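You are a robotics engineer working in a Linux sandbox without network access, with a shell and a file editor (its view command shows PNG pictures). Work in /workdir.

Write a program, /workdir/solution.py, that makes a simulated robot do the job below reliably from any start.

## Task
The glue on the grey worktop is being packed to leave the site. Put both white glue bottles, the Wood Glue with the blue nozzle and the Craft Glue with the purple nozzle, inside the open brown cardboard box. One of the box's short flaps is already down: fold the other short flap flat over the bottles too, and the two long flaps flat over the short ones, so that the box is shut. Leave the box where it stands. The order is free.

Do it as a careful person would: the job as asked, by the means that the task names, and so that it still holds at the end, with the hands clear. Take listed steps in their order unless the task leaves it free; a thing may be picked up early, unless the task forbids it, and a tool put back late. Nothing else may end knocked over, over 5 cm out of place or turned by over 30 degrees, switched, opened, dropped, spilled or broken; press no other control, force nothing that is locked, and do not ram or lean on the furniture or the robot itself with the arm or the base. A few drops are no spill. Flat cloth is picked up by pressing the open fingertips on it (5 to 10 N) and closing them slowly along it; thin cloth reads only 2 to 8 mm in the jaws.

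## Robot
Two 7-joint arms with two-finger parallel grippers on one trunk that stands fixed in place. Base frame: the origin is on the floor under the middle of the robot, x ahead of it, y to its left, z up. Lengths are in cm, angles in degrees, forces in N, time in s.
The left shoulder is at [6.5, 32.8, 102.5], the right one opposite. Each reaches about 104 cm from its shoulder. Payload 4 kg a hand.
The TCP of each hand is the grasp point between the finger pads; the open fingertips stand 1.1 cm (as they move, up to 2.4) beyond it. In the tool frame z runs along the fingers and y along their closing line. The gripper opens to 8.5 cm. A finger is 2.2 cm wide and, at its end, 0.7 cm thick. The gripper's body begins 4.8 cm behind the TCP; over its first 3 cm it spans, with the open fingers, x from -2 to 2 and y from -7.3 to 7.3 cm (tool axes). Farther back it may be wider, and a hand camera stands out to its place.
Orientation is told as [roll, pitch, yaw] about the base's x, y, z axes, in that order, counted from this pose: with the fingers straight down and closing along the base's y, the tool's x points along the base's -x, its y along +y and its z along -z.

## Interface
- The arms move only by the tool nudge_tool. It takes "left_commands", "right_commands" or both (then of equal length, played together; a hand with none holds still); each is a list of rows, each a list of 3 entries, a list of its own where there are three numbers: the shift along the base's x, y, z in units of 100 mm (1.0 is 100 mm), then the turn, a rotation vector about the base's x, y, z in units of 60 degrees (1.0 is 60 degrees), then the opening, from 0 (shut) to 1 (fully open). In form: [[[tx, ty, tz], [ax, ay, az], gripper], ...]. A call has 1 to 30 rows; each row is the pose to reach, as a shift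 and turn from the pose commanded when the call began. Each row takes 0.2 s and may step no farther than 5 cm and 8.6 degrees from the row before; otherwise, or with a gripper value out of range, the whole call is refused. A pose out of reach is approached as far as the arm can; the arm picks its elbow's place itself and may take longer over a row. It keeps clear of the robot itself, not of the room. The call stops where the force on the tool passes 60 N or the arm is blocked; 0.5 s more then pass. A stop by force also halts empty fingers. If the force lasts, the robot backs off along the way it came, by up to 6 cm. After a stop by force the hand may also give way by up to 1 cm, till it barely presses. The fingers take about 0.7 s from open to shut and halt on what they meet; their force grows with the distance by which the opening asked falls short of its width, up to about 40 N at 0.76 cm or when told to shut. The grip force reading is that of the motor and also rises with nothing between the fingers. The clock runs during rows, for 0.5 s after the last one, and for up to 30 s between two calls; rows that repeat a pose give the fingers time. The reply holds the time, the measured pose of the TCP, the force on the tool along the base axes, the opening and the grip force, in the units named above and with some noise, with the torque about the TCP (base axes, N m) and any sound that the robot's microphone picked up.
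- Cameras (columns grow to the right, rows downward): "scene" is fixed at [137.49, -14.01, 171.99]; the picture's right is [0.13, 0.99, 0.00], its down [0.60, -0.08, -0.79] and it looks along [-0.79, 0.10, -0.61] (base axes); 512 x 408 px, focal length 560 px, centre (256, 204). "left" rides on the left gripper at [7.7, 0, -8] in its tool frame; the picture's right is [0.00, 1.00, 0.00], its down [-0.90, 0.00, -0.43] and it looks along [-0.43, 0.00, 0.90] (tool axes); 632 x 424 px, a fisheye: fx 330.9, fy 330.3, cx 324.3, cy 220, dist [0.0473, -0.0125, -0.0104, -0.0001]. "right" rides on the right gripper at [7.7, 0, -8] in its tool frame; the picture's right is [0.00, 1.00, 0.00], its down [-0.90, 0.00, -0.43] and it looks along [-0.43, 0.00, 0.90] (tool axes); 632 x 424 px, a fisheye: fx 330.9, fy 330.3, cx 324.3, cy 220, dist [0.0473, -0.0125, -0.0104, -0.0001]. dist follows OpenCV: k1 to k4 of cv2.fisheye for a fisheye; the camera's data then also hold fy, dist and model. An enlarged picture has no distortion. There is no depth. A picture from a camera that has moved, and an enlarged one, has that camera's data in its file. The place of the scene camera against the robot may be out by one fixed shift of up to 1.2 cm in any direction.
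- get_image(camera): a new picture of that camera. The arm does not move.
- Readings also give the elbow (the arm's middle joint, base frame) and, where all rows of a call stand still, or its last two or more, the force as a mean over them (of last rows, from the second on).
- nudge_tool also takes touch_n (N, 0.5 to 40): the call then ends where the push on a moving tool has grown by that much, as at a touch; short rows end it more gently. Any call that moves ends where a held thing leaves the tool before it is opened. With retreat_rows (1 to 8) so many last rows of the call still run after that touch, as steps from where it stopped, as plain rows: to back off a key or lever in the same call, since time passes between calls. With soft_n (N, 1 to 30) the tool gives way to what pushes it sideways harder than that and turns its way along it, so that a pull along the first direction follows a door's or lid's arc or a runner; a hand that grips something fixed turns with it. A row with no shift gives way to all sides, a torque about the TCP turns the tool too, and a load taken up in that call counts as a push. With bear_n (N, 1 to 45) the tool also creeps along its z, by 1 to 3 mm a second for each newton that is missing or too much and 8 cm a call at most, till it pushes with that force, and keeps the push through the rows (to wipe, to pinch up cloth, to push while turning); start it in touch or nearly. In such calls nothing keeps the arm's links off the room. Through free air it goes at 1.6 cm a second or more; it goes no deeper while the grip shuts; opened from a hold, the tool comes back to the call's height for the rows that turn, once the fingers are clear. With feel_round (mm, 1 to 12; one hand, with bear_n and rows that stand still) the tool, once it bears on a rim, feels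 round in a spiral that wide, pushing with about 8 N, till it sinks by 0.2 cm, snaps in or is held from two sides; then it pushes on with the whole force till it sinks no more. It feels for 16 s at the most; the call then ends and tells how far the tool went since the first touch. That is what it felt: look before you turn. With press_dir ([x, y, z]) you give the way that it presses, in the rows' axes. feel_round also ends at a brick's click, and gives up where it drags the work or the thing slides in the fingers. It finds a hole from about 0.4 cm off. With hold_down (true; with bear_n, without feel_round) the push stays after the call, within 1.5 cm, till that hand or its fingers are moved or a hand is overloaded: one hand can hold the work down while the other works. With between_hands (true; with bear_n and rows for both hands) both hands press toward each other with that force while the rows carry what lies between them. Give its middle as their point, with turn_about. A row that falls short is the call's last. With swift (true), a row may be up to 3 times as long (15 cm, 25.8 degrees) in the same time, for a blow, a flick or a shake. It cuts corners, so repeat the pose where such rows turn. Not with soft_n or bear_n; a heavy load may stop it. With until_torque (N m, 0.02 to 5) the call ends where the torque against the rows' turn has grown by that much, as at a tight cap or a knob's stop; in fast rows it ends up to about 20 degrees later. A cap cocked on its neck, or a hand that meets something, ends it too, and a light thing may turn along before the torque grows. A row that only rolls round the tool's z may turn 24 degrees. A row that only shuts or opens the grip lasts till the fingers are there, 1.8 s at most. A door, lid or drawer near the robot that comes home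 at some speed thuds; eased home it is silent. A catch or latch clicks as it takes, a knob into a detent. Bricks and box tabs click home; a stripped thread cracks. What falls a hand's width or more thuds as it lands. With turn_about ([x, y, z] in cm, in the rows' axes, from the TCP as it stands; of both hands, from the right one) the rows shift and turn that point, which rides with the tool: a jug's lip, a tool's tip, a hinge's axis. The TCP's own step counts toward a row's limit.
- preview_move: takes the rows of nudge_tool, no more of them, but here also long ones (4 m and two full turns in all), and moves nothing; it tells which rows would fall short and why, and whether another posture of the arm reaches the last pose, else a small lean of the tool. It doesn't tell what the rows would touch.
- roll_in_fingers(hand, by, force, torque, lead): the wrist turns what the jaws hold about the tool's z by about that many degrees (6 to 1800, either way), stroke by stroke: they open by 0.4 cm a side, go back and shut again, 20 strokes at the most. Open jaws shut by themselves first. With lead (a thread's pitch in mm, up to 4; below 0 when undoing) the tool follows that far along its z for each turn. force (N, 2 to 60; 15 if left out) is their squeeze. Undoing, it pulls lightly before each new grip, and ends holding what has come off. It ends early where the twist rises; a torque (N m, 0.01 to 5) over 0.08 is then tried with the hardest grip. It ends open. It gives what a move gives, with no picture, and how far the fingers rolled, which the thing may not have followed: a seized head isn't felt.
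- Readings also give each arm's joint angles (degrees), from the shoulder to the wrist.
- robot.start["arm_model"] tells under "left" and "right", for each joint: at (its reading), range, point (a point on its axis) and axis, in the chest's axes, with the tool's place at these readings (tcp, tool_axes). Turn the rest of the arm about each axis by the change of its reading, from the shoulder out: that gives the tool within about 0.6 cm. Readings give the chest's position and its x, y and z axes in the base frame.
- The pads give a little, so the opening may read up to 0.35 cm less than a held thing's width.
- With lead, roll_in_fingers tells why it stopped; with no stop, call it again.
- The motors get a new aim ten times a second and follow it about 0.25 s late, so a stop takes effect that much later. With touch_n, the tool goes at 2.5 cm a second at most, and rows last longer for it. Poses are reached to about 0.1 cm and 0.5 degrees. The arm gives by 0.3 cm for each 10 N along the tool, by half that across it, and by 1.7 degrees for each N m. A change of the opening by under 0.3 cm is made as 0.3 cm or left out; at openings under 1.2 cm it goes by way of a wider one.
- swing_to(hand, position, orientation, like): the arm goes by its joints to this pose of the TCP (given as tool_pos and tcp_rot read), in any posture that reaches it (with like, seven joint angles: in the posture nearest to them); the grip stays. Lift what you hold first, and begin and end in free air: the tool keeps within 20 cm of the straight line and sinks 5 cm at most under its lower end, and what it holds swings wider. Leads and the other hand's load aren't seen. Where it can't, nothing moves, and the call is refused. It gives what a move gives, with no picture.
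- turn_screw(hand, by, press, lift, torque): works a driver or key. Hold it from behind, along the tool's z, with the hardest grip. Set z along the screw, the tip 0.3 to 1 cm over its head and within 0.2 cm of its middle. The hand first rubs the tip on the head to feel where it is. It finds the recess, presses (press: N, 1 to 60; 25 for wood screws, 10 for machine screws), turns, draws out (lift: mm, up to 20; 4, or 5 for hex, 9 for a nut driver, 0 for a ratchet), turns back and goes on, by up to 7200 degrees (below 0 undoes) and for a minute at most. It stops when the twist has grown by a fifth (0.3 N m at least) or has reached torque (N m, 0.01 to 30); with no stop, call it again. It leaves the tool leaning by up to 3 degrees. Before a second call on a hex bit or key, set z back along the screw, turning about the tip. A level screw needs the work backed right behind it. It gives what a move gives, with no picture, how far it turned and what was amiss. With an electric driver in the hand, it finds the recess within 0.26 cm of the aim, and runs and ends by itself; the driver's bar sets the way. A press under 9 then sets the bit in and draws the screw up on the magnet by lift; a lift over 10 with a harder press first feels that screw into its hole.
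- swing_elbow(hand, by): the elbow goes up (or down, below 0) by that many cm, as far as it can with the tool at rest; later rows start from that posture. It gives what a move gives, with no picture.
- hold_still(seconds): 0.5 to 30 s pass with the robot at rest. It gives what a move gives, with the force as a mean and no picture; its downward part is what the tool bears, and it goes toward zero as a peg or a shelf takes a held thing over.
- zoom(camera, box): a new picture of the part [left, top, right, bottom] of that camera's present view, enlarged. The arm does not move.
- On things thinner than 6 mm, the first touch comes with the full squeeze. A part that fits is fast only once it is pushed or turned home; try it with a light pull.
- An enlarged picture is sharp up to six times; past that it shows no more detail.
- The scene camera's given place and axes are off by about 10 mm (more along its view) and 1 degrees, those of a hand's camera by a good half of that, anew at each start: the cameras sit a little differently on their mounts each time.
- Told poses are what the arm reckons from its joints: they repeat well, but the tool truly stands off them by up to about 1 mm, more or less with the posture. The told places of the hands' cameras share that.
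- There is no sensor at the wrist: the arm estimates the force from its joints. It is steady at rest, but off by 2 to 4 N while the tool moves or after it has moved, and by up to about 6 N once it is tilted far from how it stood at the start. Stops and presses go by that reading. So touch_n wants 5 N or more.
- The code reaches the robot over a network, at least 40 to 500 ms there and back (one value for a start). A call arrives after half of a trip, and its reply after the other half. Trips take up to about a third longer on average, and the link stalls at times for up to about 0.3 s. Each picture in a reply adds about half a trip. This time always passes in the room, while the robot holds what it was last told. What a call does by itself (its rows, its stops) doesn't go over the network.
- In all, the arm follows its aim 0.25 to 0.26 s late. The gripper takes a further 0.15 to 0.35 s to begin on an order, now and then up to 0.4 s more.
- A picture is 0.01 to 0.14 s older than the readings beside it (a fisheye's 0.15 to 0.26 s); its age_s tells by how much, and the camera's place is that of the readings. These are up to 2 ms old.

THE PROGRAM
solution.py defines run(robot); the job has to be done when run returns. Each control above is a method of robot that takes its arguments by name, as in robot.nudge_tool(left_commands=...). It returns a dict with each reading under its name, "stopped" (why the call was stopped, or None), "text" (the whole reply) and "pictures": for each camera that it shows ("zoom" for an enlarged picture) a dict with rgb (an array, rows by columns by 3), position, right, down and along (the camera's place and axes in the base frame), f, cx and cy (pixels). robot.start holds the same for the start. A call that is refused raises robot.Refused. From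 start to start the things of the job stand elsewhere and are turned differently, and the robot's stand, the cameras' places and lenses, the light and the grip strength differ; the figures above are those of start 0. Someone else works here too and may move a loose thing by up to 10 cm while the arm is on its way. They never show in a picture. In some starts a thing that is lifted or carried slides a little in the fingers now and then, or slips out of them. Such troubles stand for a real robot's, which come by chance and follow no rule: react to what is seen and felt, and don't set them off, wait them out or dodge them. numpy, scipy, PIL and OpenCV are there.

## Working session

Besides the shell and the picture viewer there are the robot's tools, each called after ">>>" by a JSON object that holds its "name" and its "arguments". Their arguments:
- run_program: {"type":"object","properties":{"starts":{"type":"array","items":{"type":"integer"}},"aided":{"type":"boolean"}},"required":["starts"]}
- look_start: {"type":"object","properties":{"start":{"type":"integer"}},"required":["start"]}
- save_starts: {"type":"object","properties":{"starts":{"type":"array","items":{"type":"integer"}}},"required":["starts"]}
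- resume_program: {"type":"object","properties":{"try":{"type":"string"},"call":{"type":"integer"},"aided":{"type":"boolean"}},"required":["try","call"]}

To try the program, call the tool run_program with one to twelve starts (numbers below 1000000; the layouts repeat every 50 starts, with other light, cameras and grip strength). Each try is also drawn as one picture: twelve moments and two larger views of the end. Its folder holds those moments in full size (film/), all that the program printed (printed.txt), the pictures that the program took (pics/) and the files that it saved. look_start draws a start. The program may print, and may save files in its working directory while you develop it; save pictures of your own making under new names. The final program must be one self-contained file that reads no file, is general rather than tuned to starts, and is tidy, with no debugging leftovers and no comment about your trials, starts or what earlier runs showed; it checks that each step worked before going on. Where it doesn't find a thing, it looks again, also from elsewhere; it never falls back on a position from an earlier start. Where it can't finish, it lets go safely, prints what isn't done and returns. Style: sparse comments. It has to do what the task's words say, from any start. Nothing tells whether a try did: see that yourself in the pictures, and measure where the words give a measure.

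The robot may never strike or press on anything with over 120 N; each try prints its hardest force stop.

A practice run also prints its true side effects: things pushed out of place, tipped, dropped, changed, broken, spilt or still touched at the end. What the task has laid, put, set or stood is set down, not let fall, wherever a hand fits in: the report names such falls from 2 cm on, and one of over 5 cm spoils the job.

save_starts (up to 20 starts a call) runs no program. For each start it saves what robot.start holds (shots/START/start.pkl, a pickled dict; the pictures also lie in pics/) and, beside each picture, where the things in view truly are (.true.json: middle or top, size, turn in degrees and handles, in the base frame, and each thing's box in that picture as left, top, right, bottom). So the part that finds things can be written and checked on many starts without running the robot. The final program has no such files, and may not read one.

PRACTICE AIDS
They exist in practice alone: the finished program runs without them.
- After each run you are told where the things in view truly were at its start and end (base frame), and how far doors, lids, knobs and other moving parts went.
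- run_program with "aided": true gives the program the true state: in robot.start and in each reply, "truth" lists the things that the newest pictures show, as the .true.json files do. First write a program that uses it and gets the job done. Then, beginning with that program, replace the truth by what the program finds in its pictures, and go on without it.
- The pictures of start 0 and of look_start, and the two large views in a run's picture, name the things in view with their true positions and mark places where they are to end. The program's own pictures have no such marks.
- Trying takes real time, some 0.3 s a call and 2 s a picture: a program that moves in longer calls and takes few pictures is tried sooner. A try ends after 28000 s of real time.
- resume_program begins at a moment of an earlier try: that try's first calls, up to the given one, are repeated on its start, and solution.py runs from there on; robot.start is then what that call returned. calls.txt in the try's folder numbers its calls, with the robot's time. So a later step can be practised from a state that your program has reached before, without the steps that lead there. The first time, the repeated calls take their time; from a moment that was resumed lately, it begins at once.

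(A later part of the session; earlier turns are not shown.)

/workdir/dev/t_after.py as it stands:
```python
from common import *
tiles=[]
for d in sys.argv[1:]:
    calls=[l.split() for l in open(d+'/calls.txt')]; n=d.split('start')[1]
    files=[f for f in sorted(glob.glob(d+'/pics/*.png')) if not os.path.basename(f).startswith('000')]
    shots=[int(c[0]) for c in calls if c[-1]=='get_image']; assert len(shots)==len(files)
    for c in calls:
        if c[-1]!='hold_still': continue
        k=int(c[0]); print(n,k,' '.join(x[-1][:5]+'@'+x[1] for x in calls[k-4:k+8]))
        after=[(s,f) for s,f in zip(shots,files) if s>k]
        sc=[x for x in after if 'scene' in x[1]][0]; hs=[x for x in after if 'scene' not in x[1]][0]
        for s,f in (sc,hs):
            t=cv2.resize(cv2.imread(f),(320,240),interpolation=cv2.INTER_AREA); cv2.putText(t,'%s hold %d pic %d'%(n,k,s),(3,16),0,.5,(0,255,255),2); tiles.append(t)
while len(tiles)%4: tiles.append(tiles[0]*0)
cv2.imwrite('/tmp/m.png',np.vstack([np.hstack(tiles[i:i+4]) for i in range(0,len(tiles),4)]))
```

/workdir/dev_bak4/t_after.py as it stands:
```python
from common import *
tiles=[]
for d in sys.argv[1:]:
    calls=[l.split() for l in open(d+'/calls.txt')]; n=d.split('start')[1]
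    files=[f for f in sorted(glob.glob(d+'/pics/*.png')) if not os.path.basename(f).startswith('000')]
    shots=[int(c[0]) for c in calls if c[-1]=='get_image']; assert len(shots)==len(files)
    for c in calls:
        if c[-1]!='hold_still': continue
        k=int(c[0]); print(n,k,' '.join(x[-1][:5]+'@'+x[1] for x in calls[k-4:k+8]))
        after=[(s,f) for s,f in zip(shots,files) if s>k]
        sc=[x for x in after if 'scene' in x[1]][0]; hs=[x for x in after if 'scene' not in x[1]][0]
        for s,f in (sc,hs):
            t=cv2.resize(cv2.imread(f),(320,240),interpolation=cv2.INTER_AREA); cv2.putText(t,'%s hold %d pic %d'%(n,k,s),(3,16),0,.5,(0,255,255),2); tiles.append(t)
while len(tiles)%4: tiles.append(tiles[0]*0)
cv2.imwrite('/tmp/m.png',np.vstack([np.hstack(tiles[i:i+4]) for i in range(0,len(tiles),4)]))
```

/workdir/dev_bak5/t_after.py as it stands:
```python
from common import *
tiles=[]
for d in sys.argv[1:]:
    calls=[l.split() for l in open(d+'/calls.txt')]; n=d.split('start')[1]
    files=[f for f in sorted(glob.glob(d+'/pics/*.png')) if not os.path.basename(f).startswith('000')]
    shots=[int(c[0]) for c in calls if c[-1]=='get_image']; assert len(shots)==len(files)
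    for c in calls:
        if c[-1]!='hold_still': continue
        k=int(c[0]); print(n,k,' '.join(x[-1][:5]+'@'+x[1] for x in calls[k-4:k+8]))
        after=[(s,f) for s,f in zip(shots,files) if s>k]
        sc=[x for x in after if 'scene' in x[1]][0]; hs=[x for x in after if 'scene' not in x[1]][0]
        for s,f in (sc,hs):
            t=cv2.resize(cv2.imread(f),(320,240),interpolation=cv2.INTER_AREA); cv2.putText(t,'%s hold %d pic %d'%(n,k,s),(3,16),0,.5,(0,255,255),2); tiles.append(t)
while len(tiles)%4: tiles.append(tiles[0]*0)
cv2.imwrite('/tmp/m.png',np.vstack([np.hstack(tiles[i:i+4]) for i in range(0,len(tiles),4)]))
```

View /tmp/m045.png

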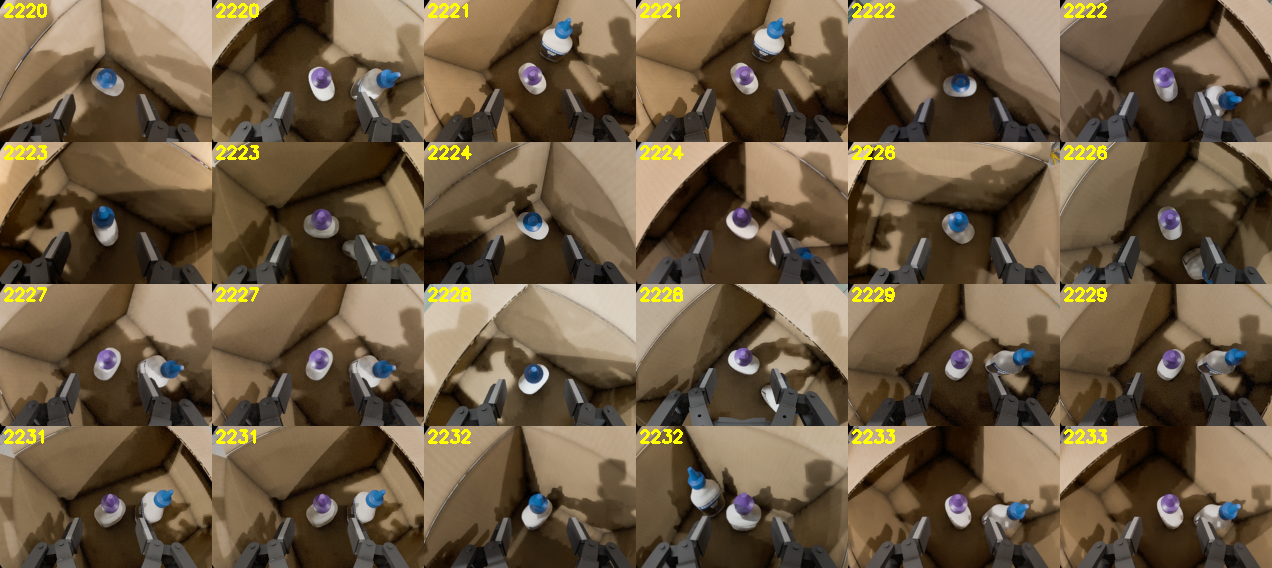

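View /tmp/m045_after.png

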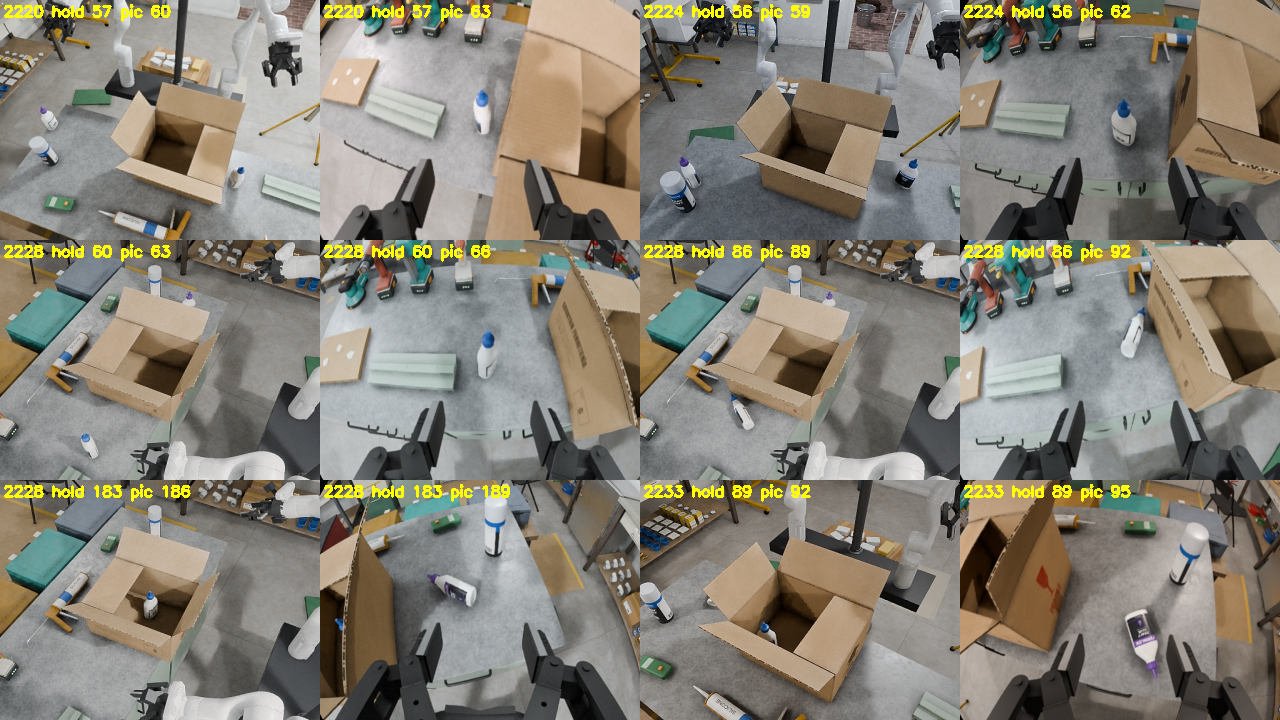

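>>> {"name": "run_program", "arguments": {"starts": [2334,2335,2336,2337,2338,2339,2341,2342,2344,2346,2347,2348]}}

```text
start 2334: the program ran to its end; ended at 447 s after 219 calls; force stops 0; side effects: none; picture: runs/046_start2334/film.png
truly, at the start (base frame, cm): glue bottle middle [80.1, 31.2, 98.7], turned 89.0 degrees; cardboard box middle [73.0, 0.0, 101.3], turned 180.0 degrees; glue bottle middle [59.2, -26.6, 98.7], turned 152.0 degrees; cardboard box right flap middle [50.9, 0.0, 118.7], turned to 30.1 degrees (shut -90.0, open 60.0); cardboard box back flap middle [73.0, -18.5, 118.0], turned to 45.2 degrees (shut -90.0, open 60.0); cardboard box front flap middle [73.0, 18.5, 118.0], turned to 45.2 degrees (shut -90.0, open 60.0)
truly, at the end (base frame, cm): cardboard box middle [73.0, 0.0, 101.3], turned 180.0 degrees; cardboard box right flap middle [61.2, 0.0, 112.7], turned to -90.0 degrees (shut -90.0, open 60.0); cardboard box back flap middle [73.0, -6.9, 113.2], turned to -90.0 degrees (shut -90.0, open 60.0); cardboard box front flap middle [73.0, 6.9, 113.2], turned to -90.0 degrees (shut -90.0, open 60.0)
truly, parts that move: cardboard box right flap turns from -90 (shut) to 60 (open) degrees: 30.1 at the start, -90 to 30.1 on the way, -90 at the end; cardboard box back flap turns from -90 (shut) to 60 (open) degrees: 45.2 at the start, -90 to 45.6 on the way, -90 at the end; cardboard box front flap turns from -90 (shut) to 60 (open) degrees: 45.2 at the start, -90 to 45.4 on the way, -90 at the end; cardboard box left flap turns from -90 (shut) to 60 (open) degrees: -90 at the start, -90 to -90 on the way, -90 at the end; cordless glue gun trigger slides from 0 (shut) to 16 (open) mm: -0 at the start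, -0 to -0 on the way, -0 at the end; sealant gun trigger slides from 0 (shut) to 28 (open) mm: -0 at the start, -0 to -0 on the way, -0 at the end; sealant gun rod slides from 0 (shut) to 135 (open) mm: 0 at the start, 0 to 0 on the way, 0 at the end; cordless glue gun switch slides from 0 (shut) to 12 (open) mm: 0 at the start, 0 to 0 on the way, 0 at the end
Both bottles are in the box and it is shut.

start 2335: the program ran to its end; ended at 422 s after 166 calls; force stops 0; side effects: none; picture: runs/046_start2335/film.png
truly, at the start (base frame, cm): glue bottle middle [72.7, 48.7, 98.7], turned -44.0 degrees; cardboard box middle [65.1, 21.4, 101.3], turned -1.0 degrees; glue bottle middle [67.3, -21.0, 98.7], turned -59.0 degrees; cardboard box right flap middle [87.2, 20.9, 118.7], turned to 30.1 degrees (shut -90.0, open 60.0); cardboard box back flap middle [65.6, 39.9, 118.0], turned to 45.2 degrees (shut -90.0, open 60.0); cardboard box front flap middle [64.6, 2.9, 118.0], turned to 45.2 degrees (shut -90.0, open 60.0); cardboard box left flap middle [53.3, 21.7, 112.7], turned to -90.0 degrees (shut -90.0, open 60.0)
truly, at the end (base frame, cm): cardboard box middle [65.1, 21.4, 101.3], turned -1.0 degrees; cardboard box right flap middle [76.9, 21.1, 112.7], turned to -90.0 degrees (shut -90.0, open 60.0); cardboard box back flap middle [65.3, 28.3, 113.2], turned to -90.0 degrees (shut -90.0, open 60.0); cardboard box front flap middle [64.9, 14.5, 113.2], turned to -90.0 degrees (shut -90.0, open 60.0); cardboard box left flap middle [53.3, 21.7, 112.7], turned to -90.0 degrees (shut -90.0, open 60.0)
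truly, parts that move: cardboard box right flap turns from -90 (shut) to 60 (open) degrees: 30.1 at the start, -90 to 30.2 on the way, -90 at the end; cardboard box back flap turns from -90 (shut) to 60 (open) degrees: 45.2 at the start, -90 to 59.8 on the way, -90 at the end; cardboard box front flap turns from -90 (shut) to 60 (open) degrees: 45.2 at the start, -90 to 60 on the way, -90 at the end; cardboard box left flap turns from -90 (shut) to 60 (open) degrees: -90 at the start, -90 to -90 on the way, -90 at the end; cordless brad nailer safety nose slides from 0 (shut) to 8 (open) mm: -0 at the start, -0 to -0 on the way, -0 at the end; cordless glue gun trigger slides from 0 (shut) to 16 (open) mm: -0 at the start, -0 to -0 on the way, -0 at the end; cordless glue gun switch slides from 0 (shut) to 12 (open) mm: 0 at the start, 0 to 0 on the way, 0 at the end; cordless glue gun stick slides from 0 (shut) to 55 (open) mm: -0 at the start, -0 to -0 on the way, -0 at the end
Both bottles are in the box and it is shut.

start 2336: the program ran to its end; ended at 340 s after 160 calls; force stops 0; side effects: none; picture: runs/046_start2336/film.png
truly, at the start (base frame, cm): glue bottle middle [69.7, 42.5, 98.7], turned -53.0 degrees; cardboard box middle [68.3, -7.8, 101.3], turned 91.0 degrees; glue bottle middle [68.6, -47.3, 98.7], turned 79.0 degrees; cardboard box right flap middle [68.0, 14.3, 118.7], turned to 30.1 degrees (shut -90.0, open 60.0); cardboard box back flap middle [49.8, -8.1, 118.0], turned to 45.2 degrees (shut -90.0, open 60.0); cardboard box front flap middle [86.8, -7.5, 118.0], turned to 45.2 degrees (shut -90.0, open 60.0); cardboard box left flap middle [68.5, -19.6, 112.7], turned to -90.0 degrees (shut -90.0, open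 60.0)
truly, at the end (base frame, cm): cardboard box middle [68.3, -7.8, 101.3], turned 91.0 degrees; cardboard box right flap middle [68.1, 4.0, 112.7], turned to -90.0 degrees (shut -90.0, open 60.0); cardboard box back flap middle [61.4, -7.9, 113.2], turned to -90.0 degrees (shut -90.0, open 60.0); cardboard box front flap middle [75.2, -7.7, 113.2], turned to -90.0 degrees (shut -90.0, open 60.0); cardboard box left flap middle [68.5, -19.7, 112.7], turned to -90.0 degrees (shut -90.0, open 60.0)
truly, parts that move: cardboard box right flap turns from -90 (shut) to 60 (open) degrees: 30.1 at the start, -90 to 30.1 on the way, -90 at the end; cardboard box back flap turns from -90 (shut) to 60 (open) degrees: 45.2 at the start, -90 to 45.4 on the way, -90 at the end; cardboard box front flap turns from -90 (shut) to 60 (open) degrees: 45.2 at the start, -90 to 45.6 on the way, -90 at the end; cardboard box left flap turns from -90 (shut) to 60 (open) degrees: -90 at the start, -90 to -90 on the way, -90 at the end; cordless glue gun trigger slides from 0 (shut) to 16 (open) mm: -0 at the start, -0 to -0 on the way, -0 at the end; sealant gun trigger slides from 0 (shut) to 28 (open) mm: -0 at the start, -0 to -0 on the way, -0 at the end; sealant gun rod slides from 0 (shut) to 135 (open) mm: 0 at the start, 0 to 0 on the way, 0 at the end; cordless brad nailer safety nose slides from 0 (shut) to 8 (open) mm: -0 at the start, -0 to -0 on the way, -0 at the end
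Both bottles are in the box and it is shut.

start 2337: the program ran to its end; ended at 310 s after 137 calls; force stops 0; side effects: none; picture: runs/046_start2337/film.png
truly, at the start (base frame, cm): glue bottle middle [80.0, 24.9, 98.7], turned 53.0 degrees; cardboard box middle [83.0, 0.0, 101.3], turned 180.0 degrees; glue bottle middle [62.7, -30.1, 98.7], turned 118.0 degrees; cardboard box right flap middle [60.9, 0.0, 118.7], turned to 30.1 degrees (shut -90.0, open 60.0); cardboard box back flap middle [83.0, -18.5, 118.0], turned to 45.2 degrees (shut -90.0, open 60.0); cardboard box front flap middle [83.0, 18.5, 118.0], turned to 45.2 degrees (shut -90.0, open 60.0)
truly, at the end (base frame, cm): cardboard box middle [83.0, 0.0, 101.3], turned 180.0 degrees; glue bottle middle [85.4, -2.2, 99.3], turned 177.0 degrees; cardboard box right flap middle [71.1, 0.0, 112.7], turned to -90.0 degrees (shut -90.0, open 60.0); cardboard box back flap middle [83.0, -6.9, 113.2], turned to -90.0 degrees (shut -90.0, open 60.0); cardboard box front flap middle [83.0, 6.9, 113.2], turned to -90.0 degrees (shut -90.0, open 60.0)
truly, parts that move: cardboard box right flap turns from -90 (shut) to 60 (open) degrees: 30.1 at the start, -90 to 30.1 on the way, -90 at the end; cardboard box back flap turns from -90 (shut) to 60 (open) degrees: 45.2 at the start, -90 to 45.6 on the way, -90 at the end; cardboard box front flap turns from -90 (shut) to 60 (open) degrees: 45.2 at the start, -90 to 45.4 on the way, -90 at the end; cardboard box left flap turns from -90 (shut) to 60 (open) degrees: -90 at the start, -90 to -90 on the way, -90 at the end; sealant gun trigger slides from 0 (shut) to 28 (open) mm: -0 at the start, -0 to -0 on the way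, -0 at the end; cordless glue gun trigger slides from 0 (shut) to 16 (open) mm: -0 at the start, -0 to -0 on the way, -0 at the end; sealant gun rod slides from 0 (shut) to 135 (open) mm: 0 at the start, 0 to 0 on the way, 0 at the end; cordless glue gun switch slides from 0 (shut) to 12 (open) mm: 0 at the start, 0 to 0 on the way, 0 at the end
Both bottles are in the box and it is shut.

start 2338: the program ran to its end; ended at 379 s after 166 calls; force stops 0; side effects: none; picture: runs/046_start2338/film.png
truly, at the start (base frame, cm): glue bottle middle [87.1, 35.0, 98.7], turned 73.0 degrees; cardboard box middle [70.9, -8.3, 101.3], turned -90.0 degrees; glue bottle middle [73.1, -32.3, 98.7], turned 30.0 degrees; cardboard box right flap middle [70.9, -30.4, 118.7], turned to 30.1 degrees (shut -90.0, open 60.0); cardboard box back flap middle [89.4, -8.3, 118.0], turned to 45.2 degrees (shut -90.0, open 60.0); cardboard box front flap middle [52.4, -8.3, 118.0], turned to 45.2 degrees (shut -90.0, open 60.0); piece of cornice with a glued bead middle [69.0, 51.0, 91.7], turned -93.0 degrees; cardboard box left flap middle [70.9, 3.5, 112.7], turned to -90.0 degrees (shut -90.0, open 60.0)
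truly, at the end (base frame, cm): cardboard box middle [71.0, -8.4, 101.4], turned -91.0 degrees; cardboard box right flap middle [70.9, -20.3, 112.8], turned to -90.0 degrees (shut -90.0, open 60.0); cardboard box back flap middle [77.9, -8.5, 113.2], turned to -90.0 degrees (shut -90.0, open 60.0); cardboard box front flap middle [64.1, -8.3, 113.2], turned to -90.0 degrees (shut -90.0, open 60.0)
truly, parts that move: cardboard box right flap turns from -90 (shut) to 60 (open) degrees: 30.1 at the start, -90 to 30.1 on the way, -90 at the end; cardboard box back flap turns from -90 (shut) to 60 (open) degrees: 45.2 at the start, -90 to 45.6 on the way, -90 at the end; cardboard box front flap turns from -90 (shut) to 60 (open) degrees: 45.2 at the start, -90 to 45.4 on the way, -90 at the end; cardboard box left flap turns from -90 (shut) to 60 (open) degrees: -90 at the start, -90 to -90 on the way, -90 at the end; cordless brad nailer safety nose slides from 0 (shut) to 8 (open) mm: -0 at the start, -0 to -0 on the way, -0 at the end; cordless glue gun trigger slides from 0 (shut) to 16 (open) mm: -0 at the start, -0 to -0 on the way, -0 at the end; cordless glue gun switch slides from 0 (shut) to 12 (open) mm: 0 at the start, 0 to 0 on the way, 0 at the end; cordless brad nailer trigger slides from 0 (shut) to 7 (open) mm: -0 at the start, -0 to -0 on the way, -0 at the end
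Both bottles are in the box and it is shut.

start 2339: the program ran to its end; ended at 326 s after 140 calls; force stops 0; side effects: none; picture: runs/046_start2339/film.png
truly, at the start (base frame, cm): glue bottle middle [83.0, 45.5, 98.7], turned 158.0 degrees; cardboard box middle [71.5, 4.7, 101.3], turned 90.0 degrees; glue bottle middle [73.3, -47.0, 98.7], turned -122.0 degrees; cardboard box right flap middle [71.7, 26.8, 118.7], turned to 30.1 degrees (shut -90.0, open 60.0); cardboard box back flap middle [53.0, 4.9, 118.0], turned to 45.2 degrees (shut -90.0, open 60.0); cardboard box front flap middle [90.0, 4.5, 118.0], turned to 45.2 degrees (shut -90.0, open 60.0); cardboard box left flap middle [71.4, -7.1, 112.7], turned to -90.0 degrees (shut -90.0, open 60.0)
truly, at the end (base frame, cm): glue bottle middle [77.9, 4.4, 99.3], turned 106.0 degrees; cardboard box middle [71.5, 4.7, 101.3], turned 90.0 degrees; cardboard box right flap middle [71.6, 16.6, 112.7], turned to -90.0 degrees (shut -90.0, open 60.0); cardboard box back flap middle [64.6, 4.8, 113.2], turned to -90.0 degrees (shut -90.0, open 60.0); cardboard box front flap middle [78.4, 4.6, 113.2], turned to -90.0 degrees (shut -90.0, open 60.0)
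truly, parts that move: cardboard box right flap turns from -90 (shut) to 60 (open) degrees: 30.1 at the start, -90 to 30.2 on the way, -90 at the end; cardboard box back flap turns from -90 (shut) to 60 (open) degrees: 45.2 at the start, -90 to 45.5 on the way, -90 at the end; cardboard box front flap turns from -90 (shut) to 60 (open) degrees: 45.2 at the start, -90 to 45.7 on the way, -90 at the end; cardboard box left flap turns from -90 (shut) to 60 (open) degrees: -90 at the start, -90 to -90 on the way, -90 at the end; cordless brad nailer safety nose slides from 0 (shut) to 8 (open) mm: -0 at the start, -0 to -0 on the way, -0 at the end; cordless glue gun trigger slides from 0 (shut) to 16 (open) mm: -0 at the start, -0 to -0 on the way, -0 at the end; cordless glue gun switch slides from 0 (shut) to 12 (open) mm: 0 at the start, 0 to 0 on the way, 0 at the end; cordless glue gun stick slides from 0 (shut) to 55 (open) mm: -0 at the start, -0 to -0 on the way, -0 at the end
Both bottles are in the box and it is shut.

start 2341: the program ran to its end; ended at 349 s after 141 calls; force stops 0; side effects: none; picture: runs/046_start2341/film.png
truly, at the start (base frame, cm): glue bottle middle [78.7, 31.3, 98.7], turned 171.0 degrees; cardboard box middle [71.6, -5.0, 101.3], turned 86.0 degrees; glue bottle middle [83.6, -41.0, 98.7], turned -28.0 degrees; cardboard box right flap middle [73.0, 17.1, 118.7], turned to 30.1 degrees (shut -90.0, open 60.0); cardboard box back flap middle [53.1, -3.8, 118.0], turned to 45.2 degrees (shut -90.0, open 60.0); cardboard box front flap middle [90.1, -6.2, 118.0], turned to 45.2 degrees (shut -90.0, open 60.0); cardboard box left flap middle [70.8, -16.8, 112.7], turned to -90.0 degrees (shut -90.0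, open 60.0)
truly, at the end (base frame, cm): glue bottle middle [78.0, -5.6, 99.3], turned 125.0 degrees; cardboard box middle [71.6, -5.0, 101.3], turned 86.0 degrees; cardboard box right flap middle [72.4, 6.8, 112.7], turned to -90.0 degrees (shut -90.0, open 60.0); cardboard box back flap middle [64.7, -4.6, 113.2], turned to -90.0 degrees (shut -90.0, open 60.0); cardboard box front flap middle [78.5, -5.4, 113.2], turned to -90.0 degrees (shut -90.0, open 60.0); cardboard box left flap middle [70.8, -16.8, 112.7], turned to -90.0 degrees (shut -90.0, open 60.0)
truly, parts that move: cardboard box right flap turns from -90 (shut) to 60 (open) degrees: 30.1 at the start, -90 to 30.1 on the way, -90 at the end; cardboard box back flap turns from -90 (shut) to 60 (open) degrees: 45.2 at the start, -90 to 45.4 on the way, -90 at the end; cardboard box front flap turns from -90 (shut) to 60 (open) degrees: 45.2 at the start, -90 to 45.6 on the way, -90 at the end; cardboard box left flap turns from -90 (shut) to 60 (open) degrees: -90 at the start, -90 to -90 on the way, -90 at the end; sealant gun trigger slides from 0 (shut) to 28 (open) mm: -0 at the start, -0 to -0 on the way, -0 at the end; cordless glue gun trigger slides from 0 (shut) to 16 (open) mm: -0 at the start, -0 to -0 on the way, -0 at the end; sealant gun rod slides from 0 (shut) to 135 (open) mm: 0 at the start, 0 to 0 on the way, 0 at the end; cordless glue gun switch slides from 0 (shut) to 12 (open) mm: 0 at the start, 0 to 0 on the way, 0 at the end
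Both bottles are in the box and it is shut.

start 2342: the program ran to its end; ended at 381 s after 162 calls; force stops 0; side effects: none; picture: runs/046_start2342/film.png
truly, at the start (base frame, cm): glue bottle middle [82.1, 45.7, 98.7], turned -107.0 degrees; cardboard box middle [62.1, 10.5, 101.3], turned -5.0 degrees; glue bottle middle [68.4, -38.5, 98.7], turned 38.0 degrees; cardboard box right flap middle [84.2, 8.6, 118.7], turned to 30.1 degrees (shut -90.0, open 60.0); cardboard box back flap middle [63.7, 29.0, 118.0], turned to 45.2 degrees (shut -90.0, open 60.0); cardboard box front flap middle [60.5, -8.0, 118.0], turned to 45.2 degrees (shut -90.0, open 60.0); cardboard box left flap middle [50.3, 11.5, 112.7], turned to -90.0 degrees (shut -90.0, open 60.0)
truly, at the end (base frame, cm): cardboard box middle [62.1, 10.5, 101.3], turned -5.0 degrees; cardboard box right flap middle [73.9, 9.5, 112.7], turned to -90.0 degrees (shut -90.0, open 60.0); cardboard box back flap middle [62.7, 17.4, 113.2], turned to -90.0 degrees (shut -90.0, open 60.0); cardboard box front flap middle [61.5, 3.6, 113.2], turned to -90.0 degrees (shut -90.0, open 60.0); cardboard box left flap middle [50.3, 11.5, 112.7], turned to -90.0 degrees (shut -90.0, open 60.0)
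truly, parts that move: cardboard box right flap turns from -90 (shut) to 60 (open) degrees: 30.1 at the start, -90 to 30.1 on the way, -90 at the end; cardboard box back flap turns from -90 (shut) to 60 (open) degrees: 45.2 at the start, -90 to 45.7 on the way, -90 at the end; cardboard box front flap turns from -90 (shut) to 60 (open) degrees: 45.2 at the start, -90 to 45.5 on the way, -90 at the end; cardboard box left flap turns from -90 (shut) to 60 (open) degrees: -90 at the start, -90 to -90 on the way, -90 at the end; cordless brad nailer safety nose slides from 0 (shut) to 8 (open) mm: -0 at the start, -0 to -0 on the way, -0 at the end; cordless glue gun trigger slides from 0 (shut) to 16 (open) mm: -0 at the start, -0 to -0 on the way, -0 at the end; cordless glue gun switch slides from 0 (shut) to 12 (open) mm: 0 at the start, 0 to 0 on the way, 0 at the end; cordless glue gun stick slides from 0 (shut) to 55 (open) mm: -0 at the start, -0 to -0 on the way, -0 at the end
Both bottles are in the box and it is shut.

start 2344: the program ran to its end; ended at 351 s after 164 calls; force stops 0; side effects: none; picture: runs/046_start2344/film.png
truly, at the start (base frame, cm): glue bottle middle [82.0, 18.9, 98.7], turned 21.0 degrees; cardboard box middle [78.0, 0.0, 101.3], turned 180.0 degrees; glue bottle middle [62.8, -42.4, 98.7], turned -106.0 degrees; cardboard box right flap middle [55.9, 0.0, 118.7], turned to 30.1 degrees (shut -90.0, open 60.0); cardboard box back flap middle [78.0, -18.5, 118.0], turned to 45.2 degrees (shut -90.0, open 60.0); cardboard box front flap middle [78.0, 18.5, 118.0], turned to 45.2 degrees (shut -90.0, open 60.0)
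truly, at the end (base frame, cm): cardboard box middle [78.0, 0.0, 101.3], turned 180.0 degrees; cardboard box right flap middle [66.2, 0.0, 112.7], turned to -90.0 degrees (shut -90.0, open 60.0); cardboard box back flap middle [78.0, -6.9, 113.2], turned to -90.0 degrees (shut -90.0, open 60.0); cardboard box front flap middle [78.0, 6.9, 113.2], turned to -90.0 degrees (shut -90.0, open 60.0)
truly, parts that move: cardboard box right flap turns from -90 (shut) to 60 (open) degrees: 30.1 at the start, -90 to 30.1 on the way, -90 at the end; cardboard box back flap turns from -90 (shut) to 60 (open) degrees: 45.2 at the start, -90 to 45.5 on the way, -90 at the end; cardboard box front flap turns from -90 (shut) to 60 (open) degrees: 45.2 at the start, -90 to 45.6 on the way, -90 at the end; cardboard box left flap turns from -90 (shut) to 60 (open) degrees: -90 at the start, -90 to -90 on the way, -90 at the end; cordless glue gun trigger slides from 0 (shut) to 16 (open) mm: -0 at the start, -0 to -0 on the way, -0 at the end; sealant gun trigger slides from 0 (shut) to 28 (open) mm: -0 at the start, -0 to -0 on the way, -0 at the end; sealant gun rod slides from 0 (shut) to 135 (open) mm: 0 at the start, 0 to 0 on the way, 0 at the end; cordless glue gun switch slides from 0 (shut) to 12 (open) mm: 0 at the start, 0 to 0 on the way, 0 at the end
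Both bottles are in the box and it is shut.

start 2346: the program ran to its end; ended at 402 s after 191 calls; force stops 0; side effects: none; picture: runs/046_start2346/film.png
truly, at the start (base frame, cm): glue bottle middle [60.8, 24.3, 98.7], turned 61.0 degrees; cardboard box middle [83.0, 5.0, 101.3], turned 180.0 degrees; glue bottle middle [67.7, -21.1, 98.7], turned 116.0 degrees; cardboard box right flap middle [60.9, 5.0, 118.7], turned to 30.1 degrees (shut -90.0, open 60.0); cardboard box back flap middle [83.0, -13.5, 118.0], turned to 45.2 degrees (shut -90.0, open 60.0); cardboard box front flap middle [83.0, 23.5, 118.0], turned to 45.2 degrees (shut -90.0, open 60.0)
truly, at the end (base frame, cm): cardboard box middle [83.0, 5.0, 101.3], turned 180.0 degrees; cardboard box right flap middle [71.2, 5.0, 112.7], turned to -90.0 degrees (shut -90.0, open 60.0); cardboard box back flap middle [83.0, -1.9, 113.2], turned to -90.0 degrees (shut -90.0, open 60.0); cardboard box front flap middle [83.0, 11.9, 113.2], turned to -90.0 degrees (shut -90.0, open 60.0)
truly, parts that move: cardboard box right flap turns from -90 (shut) to 60 (open) degrees: 30.1 at the start, -90 to 30.1 on the way, -90 at the end; cardboard box back flap turns from -90 (shut) to 60 (open) degrees: 45.2 at the start, -90 to 45.4 on the way, -90 at the end; cardboard box front flap turns from -90 (shut) to 60 (open) degrees: 45.2 at the start, -90 to 45.6 on the way, -90 at the end; cardboard box left flap turns from -90 (shut) to 60 (open) degrees: -90 at the start, -90 to -90 on the way, -90 at the end; sealant gun trigger slides from 0 (shut) to 28 (open) mm: -0 at the start, -0 to -0 on the way, -0 at the end; left door of the base units turns from 0 (shut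) to 105 (open) degrees: 0 at the start, 0 to 0 on the way, 0 at the end; sealant gun rod slides from 0 (shut) to 135 (open) mm: 0 at the start, 0 to 0 on the way, 0 at the end; cordless glue gun trigger slides from 0 (shut) to 16 (open) mm: -0 at the start, -0 to -0 on the way, -0 at the end
Both bottles are in the box and it is shut.

start 2347: the program ran to its end; ended at 365 s after 139 calls; force stops 0; side effects: none; picture: runs/046_start2347/film.png
truly, at the start (base frame, cm): glue bottle middle [82.1, 31.1, 98.7], turned -20.0 degrees; cardboard box middle [73.9, -0.1, 101.3], turned -91.0 degrees; glue bottle middle [66.4, -33.0, 98.7], turned -137.0 degrees; cardboard box right flap middle [73.6, -22.2, 118.7], turned to 30.1 degrees (shut -90.0, open 60.0); cardboard box back flap middle [92.4, -0.3, 118.0], turned to 45.2 degrees (shut -90.0, open 60.0); cardboard box front flap middle [55.4, 0.1, 118.0], turned to 45.2 degrees (shut -90.0, open 60.0); cardboard box left flap middle [74.0, 11.7, 112.7], turned to -90.0 degrees (shut -90.0, open 60.0)
truly, at the end (base frame, cm): glue bottle middle [71.5, -11.5, 99.3], turned -64.0 degrees; cardboard box middle [74.0, 0.0, 101.3], turned -90.0 degrees; cardboard box right flap middle [73.9, -11.9, 112.7], turned to -90.0 degrees (shut -90.0, open 60.0); cardboard box back flap middle [80.9, -0.1, 113.2], turned to -90.0 degrees (shut -90.0, open 60.0); cardboard box front flap middle [67.1, 0.0, 113.2], turned to -90.0 degrees (shut -90.0, open 60.0)
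truly, parts that move: cardboard box right flap turns from -90 (shut) to 60 (open) degrees: 30.1 at the start, -90 to 30.1 on the way, -90 at the end; cardboard box back flap turns from -90 (shut) to 60 (open) degrees: 45.2 at the start, -90 to 45.6 on the way, -90 at the end; cardboard box front flap turns from -90 (shut) to 60 (open) degrees: 45.2 at the start, -90 to 45.4 on the way, -90 at the end; cardboard box left flap turns from -90 (shut) to 60 (open) degrees: -90 at the start, -90 to -90 on the way, -90 at the end; sealant gun trigger slides from 0 (shut) to 28 (open) mm: -0 at the start, -0 to -0 on the way, -0 at the end; cordless glue gun trigger slides from 0 (shut) to 16 (open) mm: -0 at the start, -0 to -0 on the way, -0 at the end; sealant gun rod slides from 0 (shut) to 135 (open) mm: 0 at the start, 0 to 0 on the way, 0 at the end; cordless glue gun switch slides from 0 (shut) to 12 (open) mm: 0 at the start, 0 to 0 on the way, 0 at the end
Both bottles are in the box and it is shut.

start 2348: the program ran to its end; ended at 286 s after 137 calls; force stops 0; side effects: none; picture: runs/046_start2348/film.png
truly, at the start (base frame, cm): glue bottle middle [85.6, 37.6, 98.7], turned -173.0 degrees; cardboard box middle [71.4, 1.2, 101.3], turned -104.0 degrees; glue bottle middle [86.6, -33.0, 98.7], turned 3.0 degrees; cardboard box right flap middle [66.0, -20.3, 118.7], turned to 30.1 degrees (shut -90.0, open 60.0); cardboard box back flap middle [89.4, -3.3, 118.0], turned to 45.2 degrees (shut -90.0, open 60.0); cardboard box front flap middle [53.4, 5.7, 118.0], turned to 45.2 degrees (shut -90.0, open 60.0); cardboard box left flap middle [74.3, 12.7, 112.7], turned to -90.0 degrees (shut -90.0, open 60.0)
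truly, at the end (base frame, cm): glue bottle middle [66.1, -9.5, 99.3], turned 126.0 degrees; cardboard box middle [71.4, 1.2, 101.3], turned -104.0 degrees; cardboard box right flap middle [68.5, -10.3, 112.7], turned to -90.0 degrees (shut -90.0, open 60.0); cardboard box back flap middle [78.1, -0.5, 113.2], turned to -90.0 degrees (shut -90.0, open 60.0); cardboard box front flap middle [64.7, 2.9, 113.2], turned to -90.0 degrees (shut -90.0, open 60.0)
truly, parts that move: cardboard box right flap turns from -90 (shut) to 60 (open) degrees: 30.1 at the start, -90 to 30.1 on the way, -90 at the end; cardboard box back flap turns from -90 (shut) to 60 (open) degrees: 45.2 at the start, -90 to 45.6 on the way, -90 at the end; cardboard box front flap turns from -90 (shut) to 60 (open) degrees: 45.2 at the start, -90 to 45.4 on the way, -90 at the end; cardboard box left flap turns from -90 (shut) to 60 (open) degrees: -90 at the start, -90 to -90 on the way, -90 at the end; cordless brad nailer safety nose slides from 0 (shut) to 8 (open) mm: -0 at the start, -0 to -0 on the way, -0 at the end; cordless glue gun trigger slides from 0 (shut) to 16 (open) mm: -0 at the start, -0 to -0 on the way, -0 at the end; cordless glue gun switch slides from 0 (shut) to 12 (open) mm: 0 at the start, 0 to 0 on the way, 0 at the end; cordless brad nailer trigger slides from 0 (shut) to 7 (open) mm: -0 at the start, -0 to -0 on the way, -0 at the end
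Both bottles are in the box and it is shut.
```

```bash
cd /workdir/dev; md5sum ../solution.py ../runs/046_start2334/solution.py; python t_check.py ../runs/046_start* | sed "s/'//g"; cp /tmp/m.png /tmp/m046.png; python t_after.py ../runs/046_start* | sed 's/nudge/n/g; s/get_i/pic/g'; cp /tmp/m.png /tmp/m046_after.png; grep -n "^import\|^from\|open(\|pickle\|truth\|print(" ../solution.py
```

```text
53cb28668622b812c1f96a65cce01972  ../solution.py
53cb28668622b812c1f96a65cce01972  ../runs/046_start2334/solution.py
2334 holds [(63, 117.9), (113, 214.6)] [(W, [-0.6, -4.8, 14.4], up, 172), (C, [8.6, -2.2, 14.7], up, 200)]
2335 holds [] [(W, [11.4, -7.2, 14.8], up, 081), (C, [12.3, 5.0, 14.7], up, 111)]
2336 holds [(55, 106.7)] [(W, [-0.2, -6.6, 14.6], up, 110), (C, [10.5, -5.7, 14.5], up, 138)]
2337 holds [] [(W, [7.6, 2.8, 14.6], up, 084), (C, [-1.9, 1.9, 14.5], up, 113)]
2338 holds [] [(W, [10.8, -2.2, 15.6], up, 120), (C, [1.4, -0.8, 14.8], up, 148)]
2339 holds [] [(W, [0.9, -6.5, 14.8], up, 083), (C, [6.8, 1.2, 14.6], up, 114)]
2341 holds [] [(W, [0.5, -6.8, 14.6], up, 114), (C, [9.2, 0.0, 14.6], up, 114)]
2342 holds [] [(W, [11.6, -6.8, 14.6], up, 109), (C, [7.1, 3.3, 14.6], up, 109)]
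2344 holds [] [(W, [0.1, 2.0, 14.7], up, 113)]
2346 holds [(60, 122.7)] [(W, [1.4, 3.3, 14.6], up, 143), (C, [8.3, -4.3, 14.6], up, 172)]
2347 holds [] [(W, [11.1, -2.5, 14.5], up, 085), (C, [1.4, 2.3, 14.6], up, 115)]
2348 holds [] [(W, [12.3, -1.8, 14.8], up, 085), (C, [-0.7, 7.1, 14.6], up, 113)]
2334 63 pic@112.2 pic@112.3 n@116.3 hold_@117.9 n@119.7 n@121.9 pic@122.0 pic@122.5 n@124.6 pic@124.7 n@126.0 pic@126.1
2334 113 pic@209.8 n@211.7 n@213.1 hold_@214.6 n@215.6 n@216.9 n@218.7 n@220.3 pic@220.4 n@223.3 pic@223.4 pic@223.9
2336 55 pic@101.6 n@103.6 n@105.0 hold_@106.7 n@107.7 n@109.1 n@111.0 n@112.8 pic@113.0 n@116.2 pic@116.3 pic@116.9
2346 60 pic@114.9 pic@115.0 n@121.2 hold_@122.7 n@124.5 n@126.8 pic@126.9 pic@127.3 n@129.2 pic@129.3 n@130.5 pic@130.5
6:from contextlib import suppress
7:from itertools import product
9:import cv2
10:import numpy as np
11:from scipy import ndimage
12:from scipy.spatial.transform import Rotation
2170:            print(f"Stopped: {trouble}.")
2172:    print("Not done: " + "; ".join(undone) + "." if undone else "Both bottles are in the box and it is shut.")
```

View /tmp/m046.png

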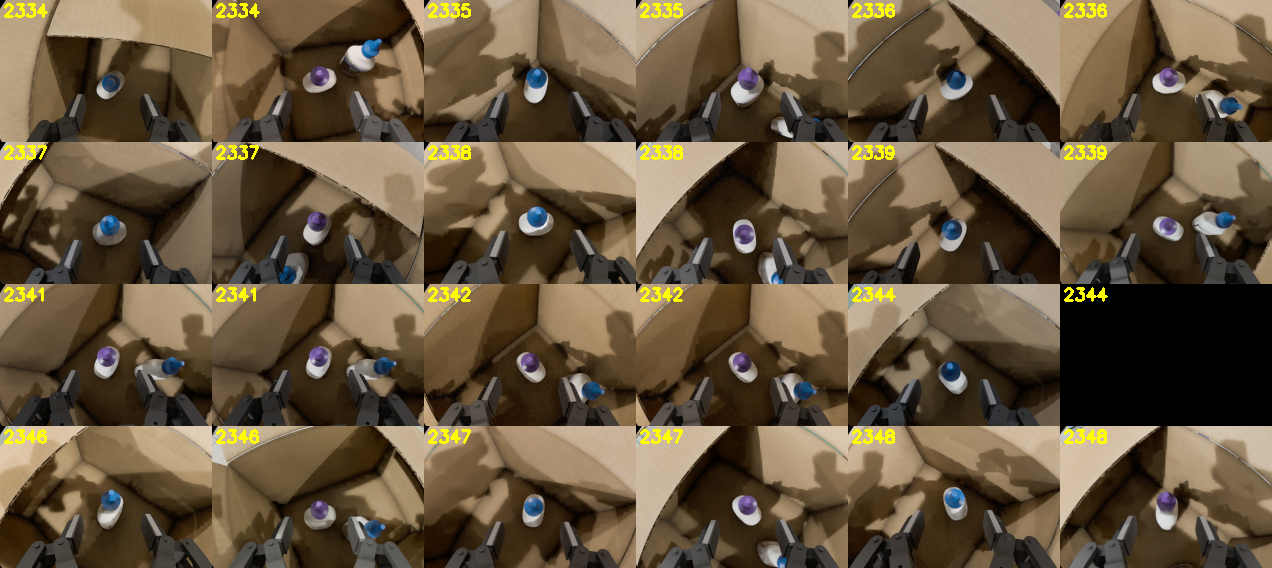

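View /tmp/m046_after.png

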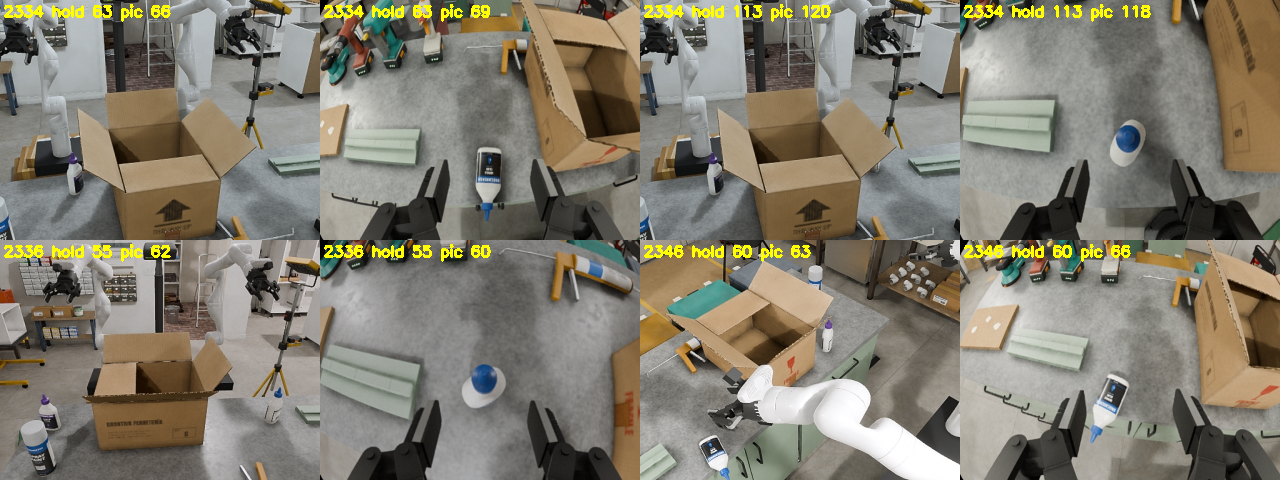

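```bash
cd /workdir; md5sum solution.py; ls runs/046_start2344; ls runs/046_start2344/pics | tail -100 | tr '\n' ' '; echo; cat runs/046_start2344/printed.txt | tail -40; cat dev/t_check.py
```

```text
53cb28668622b812c1f96a65cce01972  solution.py
calls.txt
film
film.png
pics
printed.txt
solution.py
054_left.json 054_left.png 055_scene.json 055_scene.png 059_left.json 059_left.png 061_left.json 061_left.png 067_scene.json 067_scene.png 068_left.json 068_left.png 070_left.json 070_left.png 072_left.json 072_left.png 085_left.json 085_left.png 087_scene.json 087_scene.png 090_scene.json 090_scene.png 091_left.json 091_left.png 093_left.json 093_left.png 095_left.json 095_left.png 098_left.json 098_left.png 099_scene.json 099_scene.png 101_left.json 101_left.png 102_scene.json 102_scene.png 104_left.json 104_left.png 105_scene.json 105_scene.png 113_left.json 113_left.png 115_scene.json 115_scene.png 118_scene.json 118_scene.png 119_right.json 119_right.png 121_right.json 121_right.png 123_right.json 123_right.png 126_right.json 126_right.png 127_scene.json 127_scene.png 129_right.json 129_right.png 130_scene.json 130_scene.png 132_right.json 132_right.png 133_scene.json 133_scene.png 141_right.json 141_right.png 143_scene.json 143_scene.png 144_scene.json 144_scene.png 147_left.json 147_left.png 148_scene.json 148_scene.png 155_left.json 155_left.png 156_scene.json 156_scene.png 161_scene.json 161_scene.png 164_right.json 164_right.png 165_scene.json 165_scene.png 172_right.json 172_right.png 173_scene.json 173_scene.png 175_scene.json 175_scene.png 177_left.json 177_left.png 178_scene.json 178_scene.png 184_left.json 184_left.png 185_scene.json 185_scene.png 187_scene.json 187_scene.png 
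Both bottles are in the box and it is shut.
from common import *
g=load(['p1_model','p2_plan','p3_view','p3_caps']); globals().update(g)
tiles=[]
for d in sys.argv[1:]:
    n=int(d.split('start')[1]); b,_=truth(n%50); box=Box(*b); M={c:np.zeros(6) for c in CAMERAS}; best={}
    calls=[l.split() for l in open(d+'/calls.txt')]; holds=[(c[0],c[1]) for c in calls if c[-1]=='hold_still']
    for f in sorted(glob.glob(d+'/pics/*_left.json')+glob.glob(d+'/pics/*_right.json')):
        p=json.load(open(f)); L=box.local(np.array(p['position']))
        if not((np.abs(L[:2])<BOX_HALF+8).all() and L[2]<40): continue
        p['rgb']=cv2.imread(f[:-4]+'png')[:,:,::-1].copy(); v=View(p,'left',M,np.array([[0,0,0,1.]]))
        for name in BOTTLES:
            for sc,bt in sightings(name,[v],box)[:1]:
                if sc>.8 and box.holds(bt.cap) and bt.cap[2]<106 and sc>best.get(name,(0,))[0]: best[name]=(sc,bt,v,os.path.basename(f))
    print(n,'holds',holds,[(k[0],box.local(x[1].cap).round(1).tolist(),'up' if x[1].standing() else 'lying',x[3][:3]) for k,x in best.items()])
    for name in BOTTLES:
        t=cv2.resize(best[name][2].rgb,(212,142),interpolation=cv2.INTER_AREA) if name in best else np.zeros((142,212,3),np.uint8)
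        t=np.uint8(255*(t/255.)**.7); cv2.putText(t,str(n),(3,16),0,.55,(255,255,0),2); tiles.append(t)
while len(tiles)%6: tiles.append(tiles[0]*0)
cv2.imwrite('/tmp/m.png',np.vstack([np.hstack(tiles[i:i+6]) for i in range(0,len(tiles),6)])[:,:,::-1])
```

```bash
cd /workdir/runs/046_start2344/pics; python3 -c "
import cv2,numpy as np
fs=['113_left','115_scene','141_right','143_scene','147_left','155_left']
t=[cv2.resize(cv2.imread(f+'.png'),(632,424)) for f in fs]
for f,i in zip(fs,t): cv2.putText(i,f,(5,22),0,.7,(0,255,255),2)
cv2.imwrite('/tmp/v2344.png',np.vstack([np.hstack(t[:3]),np.hstack(t[3:])]))
"; sed -n 105,160p ../calls.txt | cut -c1-100
```

```text
105 212.3 s nudge_tool
106 213.6 s nudge_tool
107 213.7 s get_image
108 213.9 s get_image
109 218.0 s nudge_tool
110 218.1 s get_image
111 218.2 s get_image
112 223.1 s nudge_tool
113 223.2 s get_image
114 223.3 s get_image
115 235.7 s nudge_tool
116 244.9 s nudge_tool
117 248.7 s nudge_tool
118 250.2 s nudge_tool
119 251.8 s nudge_tool
120 251.9 s get_image
121 257.4 s nudge_tool
122 257.5 s get_image
123 257.9 s get_image
124 261.4 s nudge_tool
125 266.3 s nudge_tool
126 266.4 s get_image
127 266.6 s get_image
128 271.8 s nudge_tool
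129 276.5 s nudge_tool
130 278.5 s nudge_tool
131 279.7 s nudge_tool
132 283.1 s nudge_tool
133 283.2 s get_image
134 283.3 s get_image
135 287.0 s nudge_tool
136 289.6 s swing_to
137 293.0 s swing_to
138 296.1 s swing_to
139 296.2 s get_image
140 300.2 s nudge_tool
141 304.3 s nudge_tool
142 304.4 s get_image
143 304.6 s get_image
144 310.0 s nudge_tool
145 314.6 s nudge_tool
146 316.8 s nudge_tool
147 318.0 s nudge_tool
148 321.0 s nudge_tool
149 321.1 s get_image
150 321.3 s get_image
151 324.7 s nudge_tool
152 324.8 s get_image
153 331.5 s nudge_tool
154 331.6 s get_image
155 331.7 s get_image
156 336.9 s nudge_tool
157 341.5 s nudge_tool
158 343.4 s nudge_tool
159 344.6 s nudge_tool
160 347.7 s nudge_tool
```

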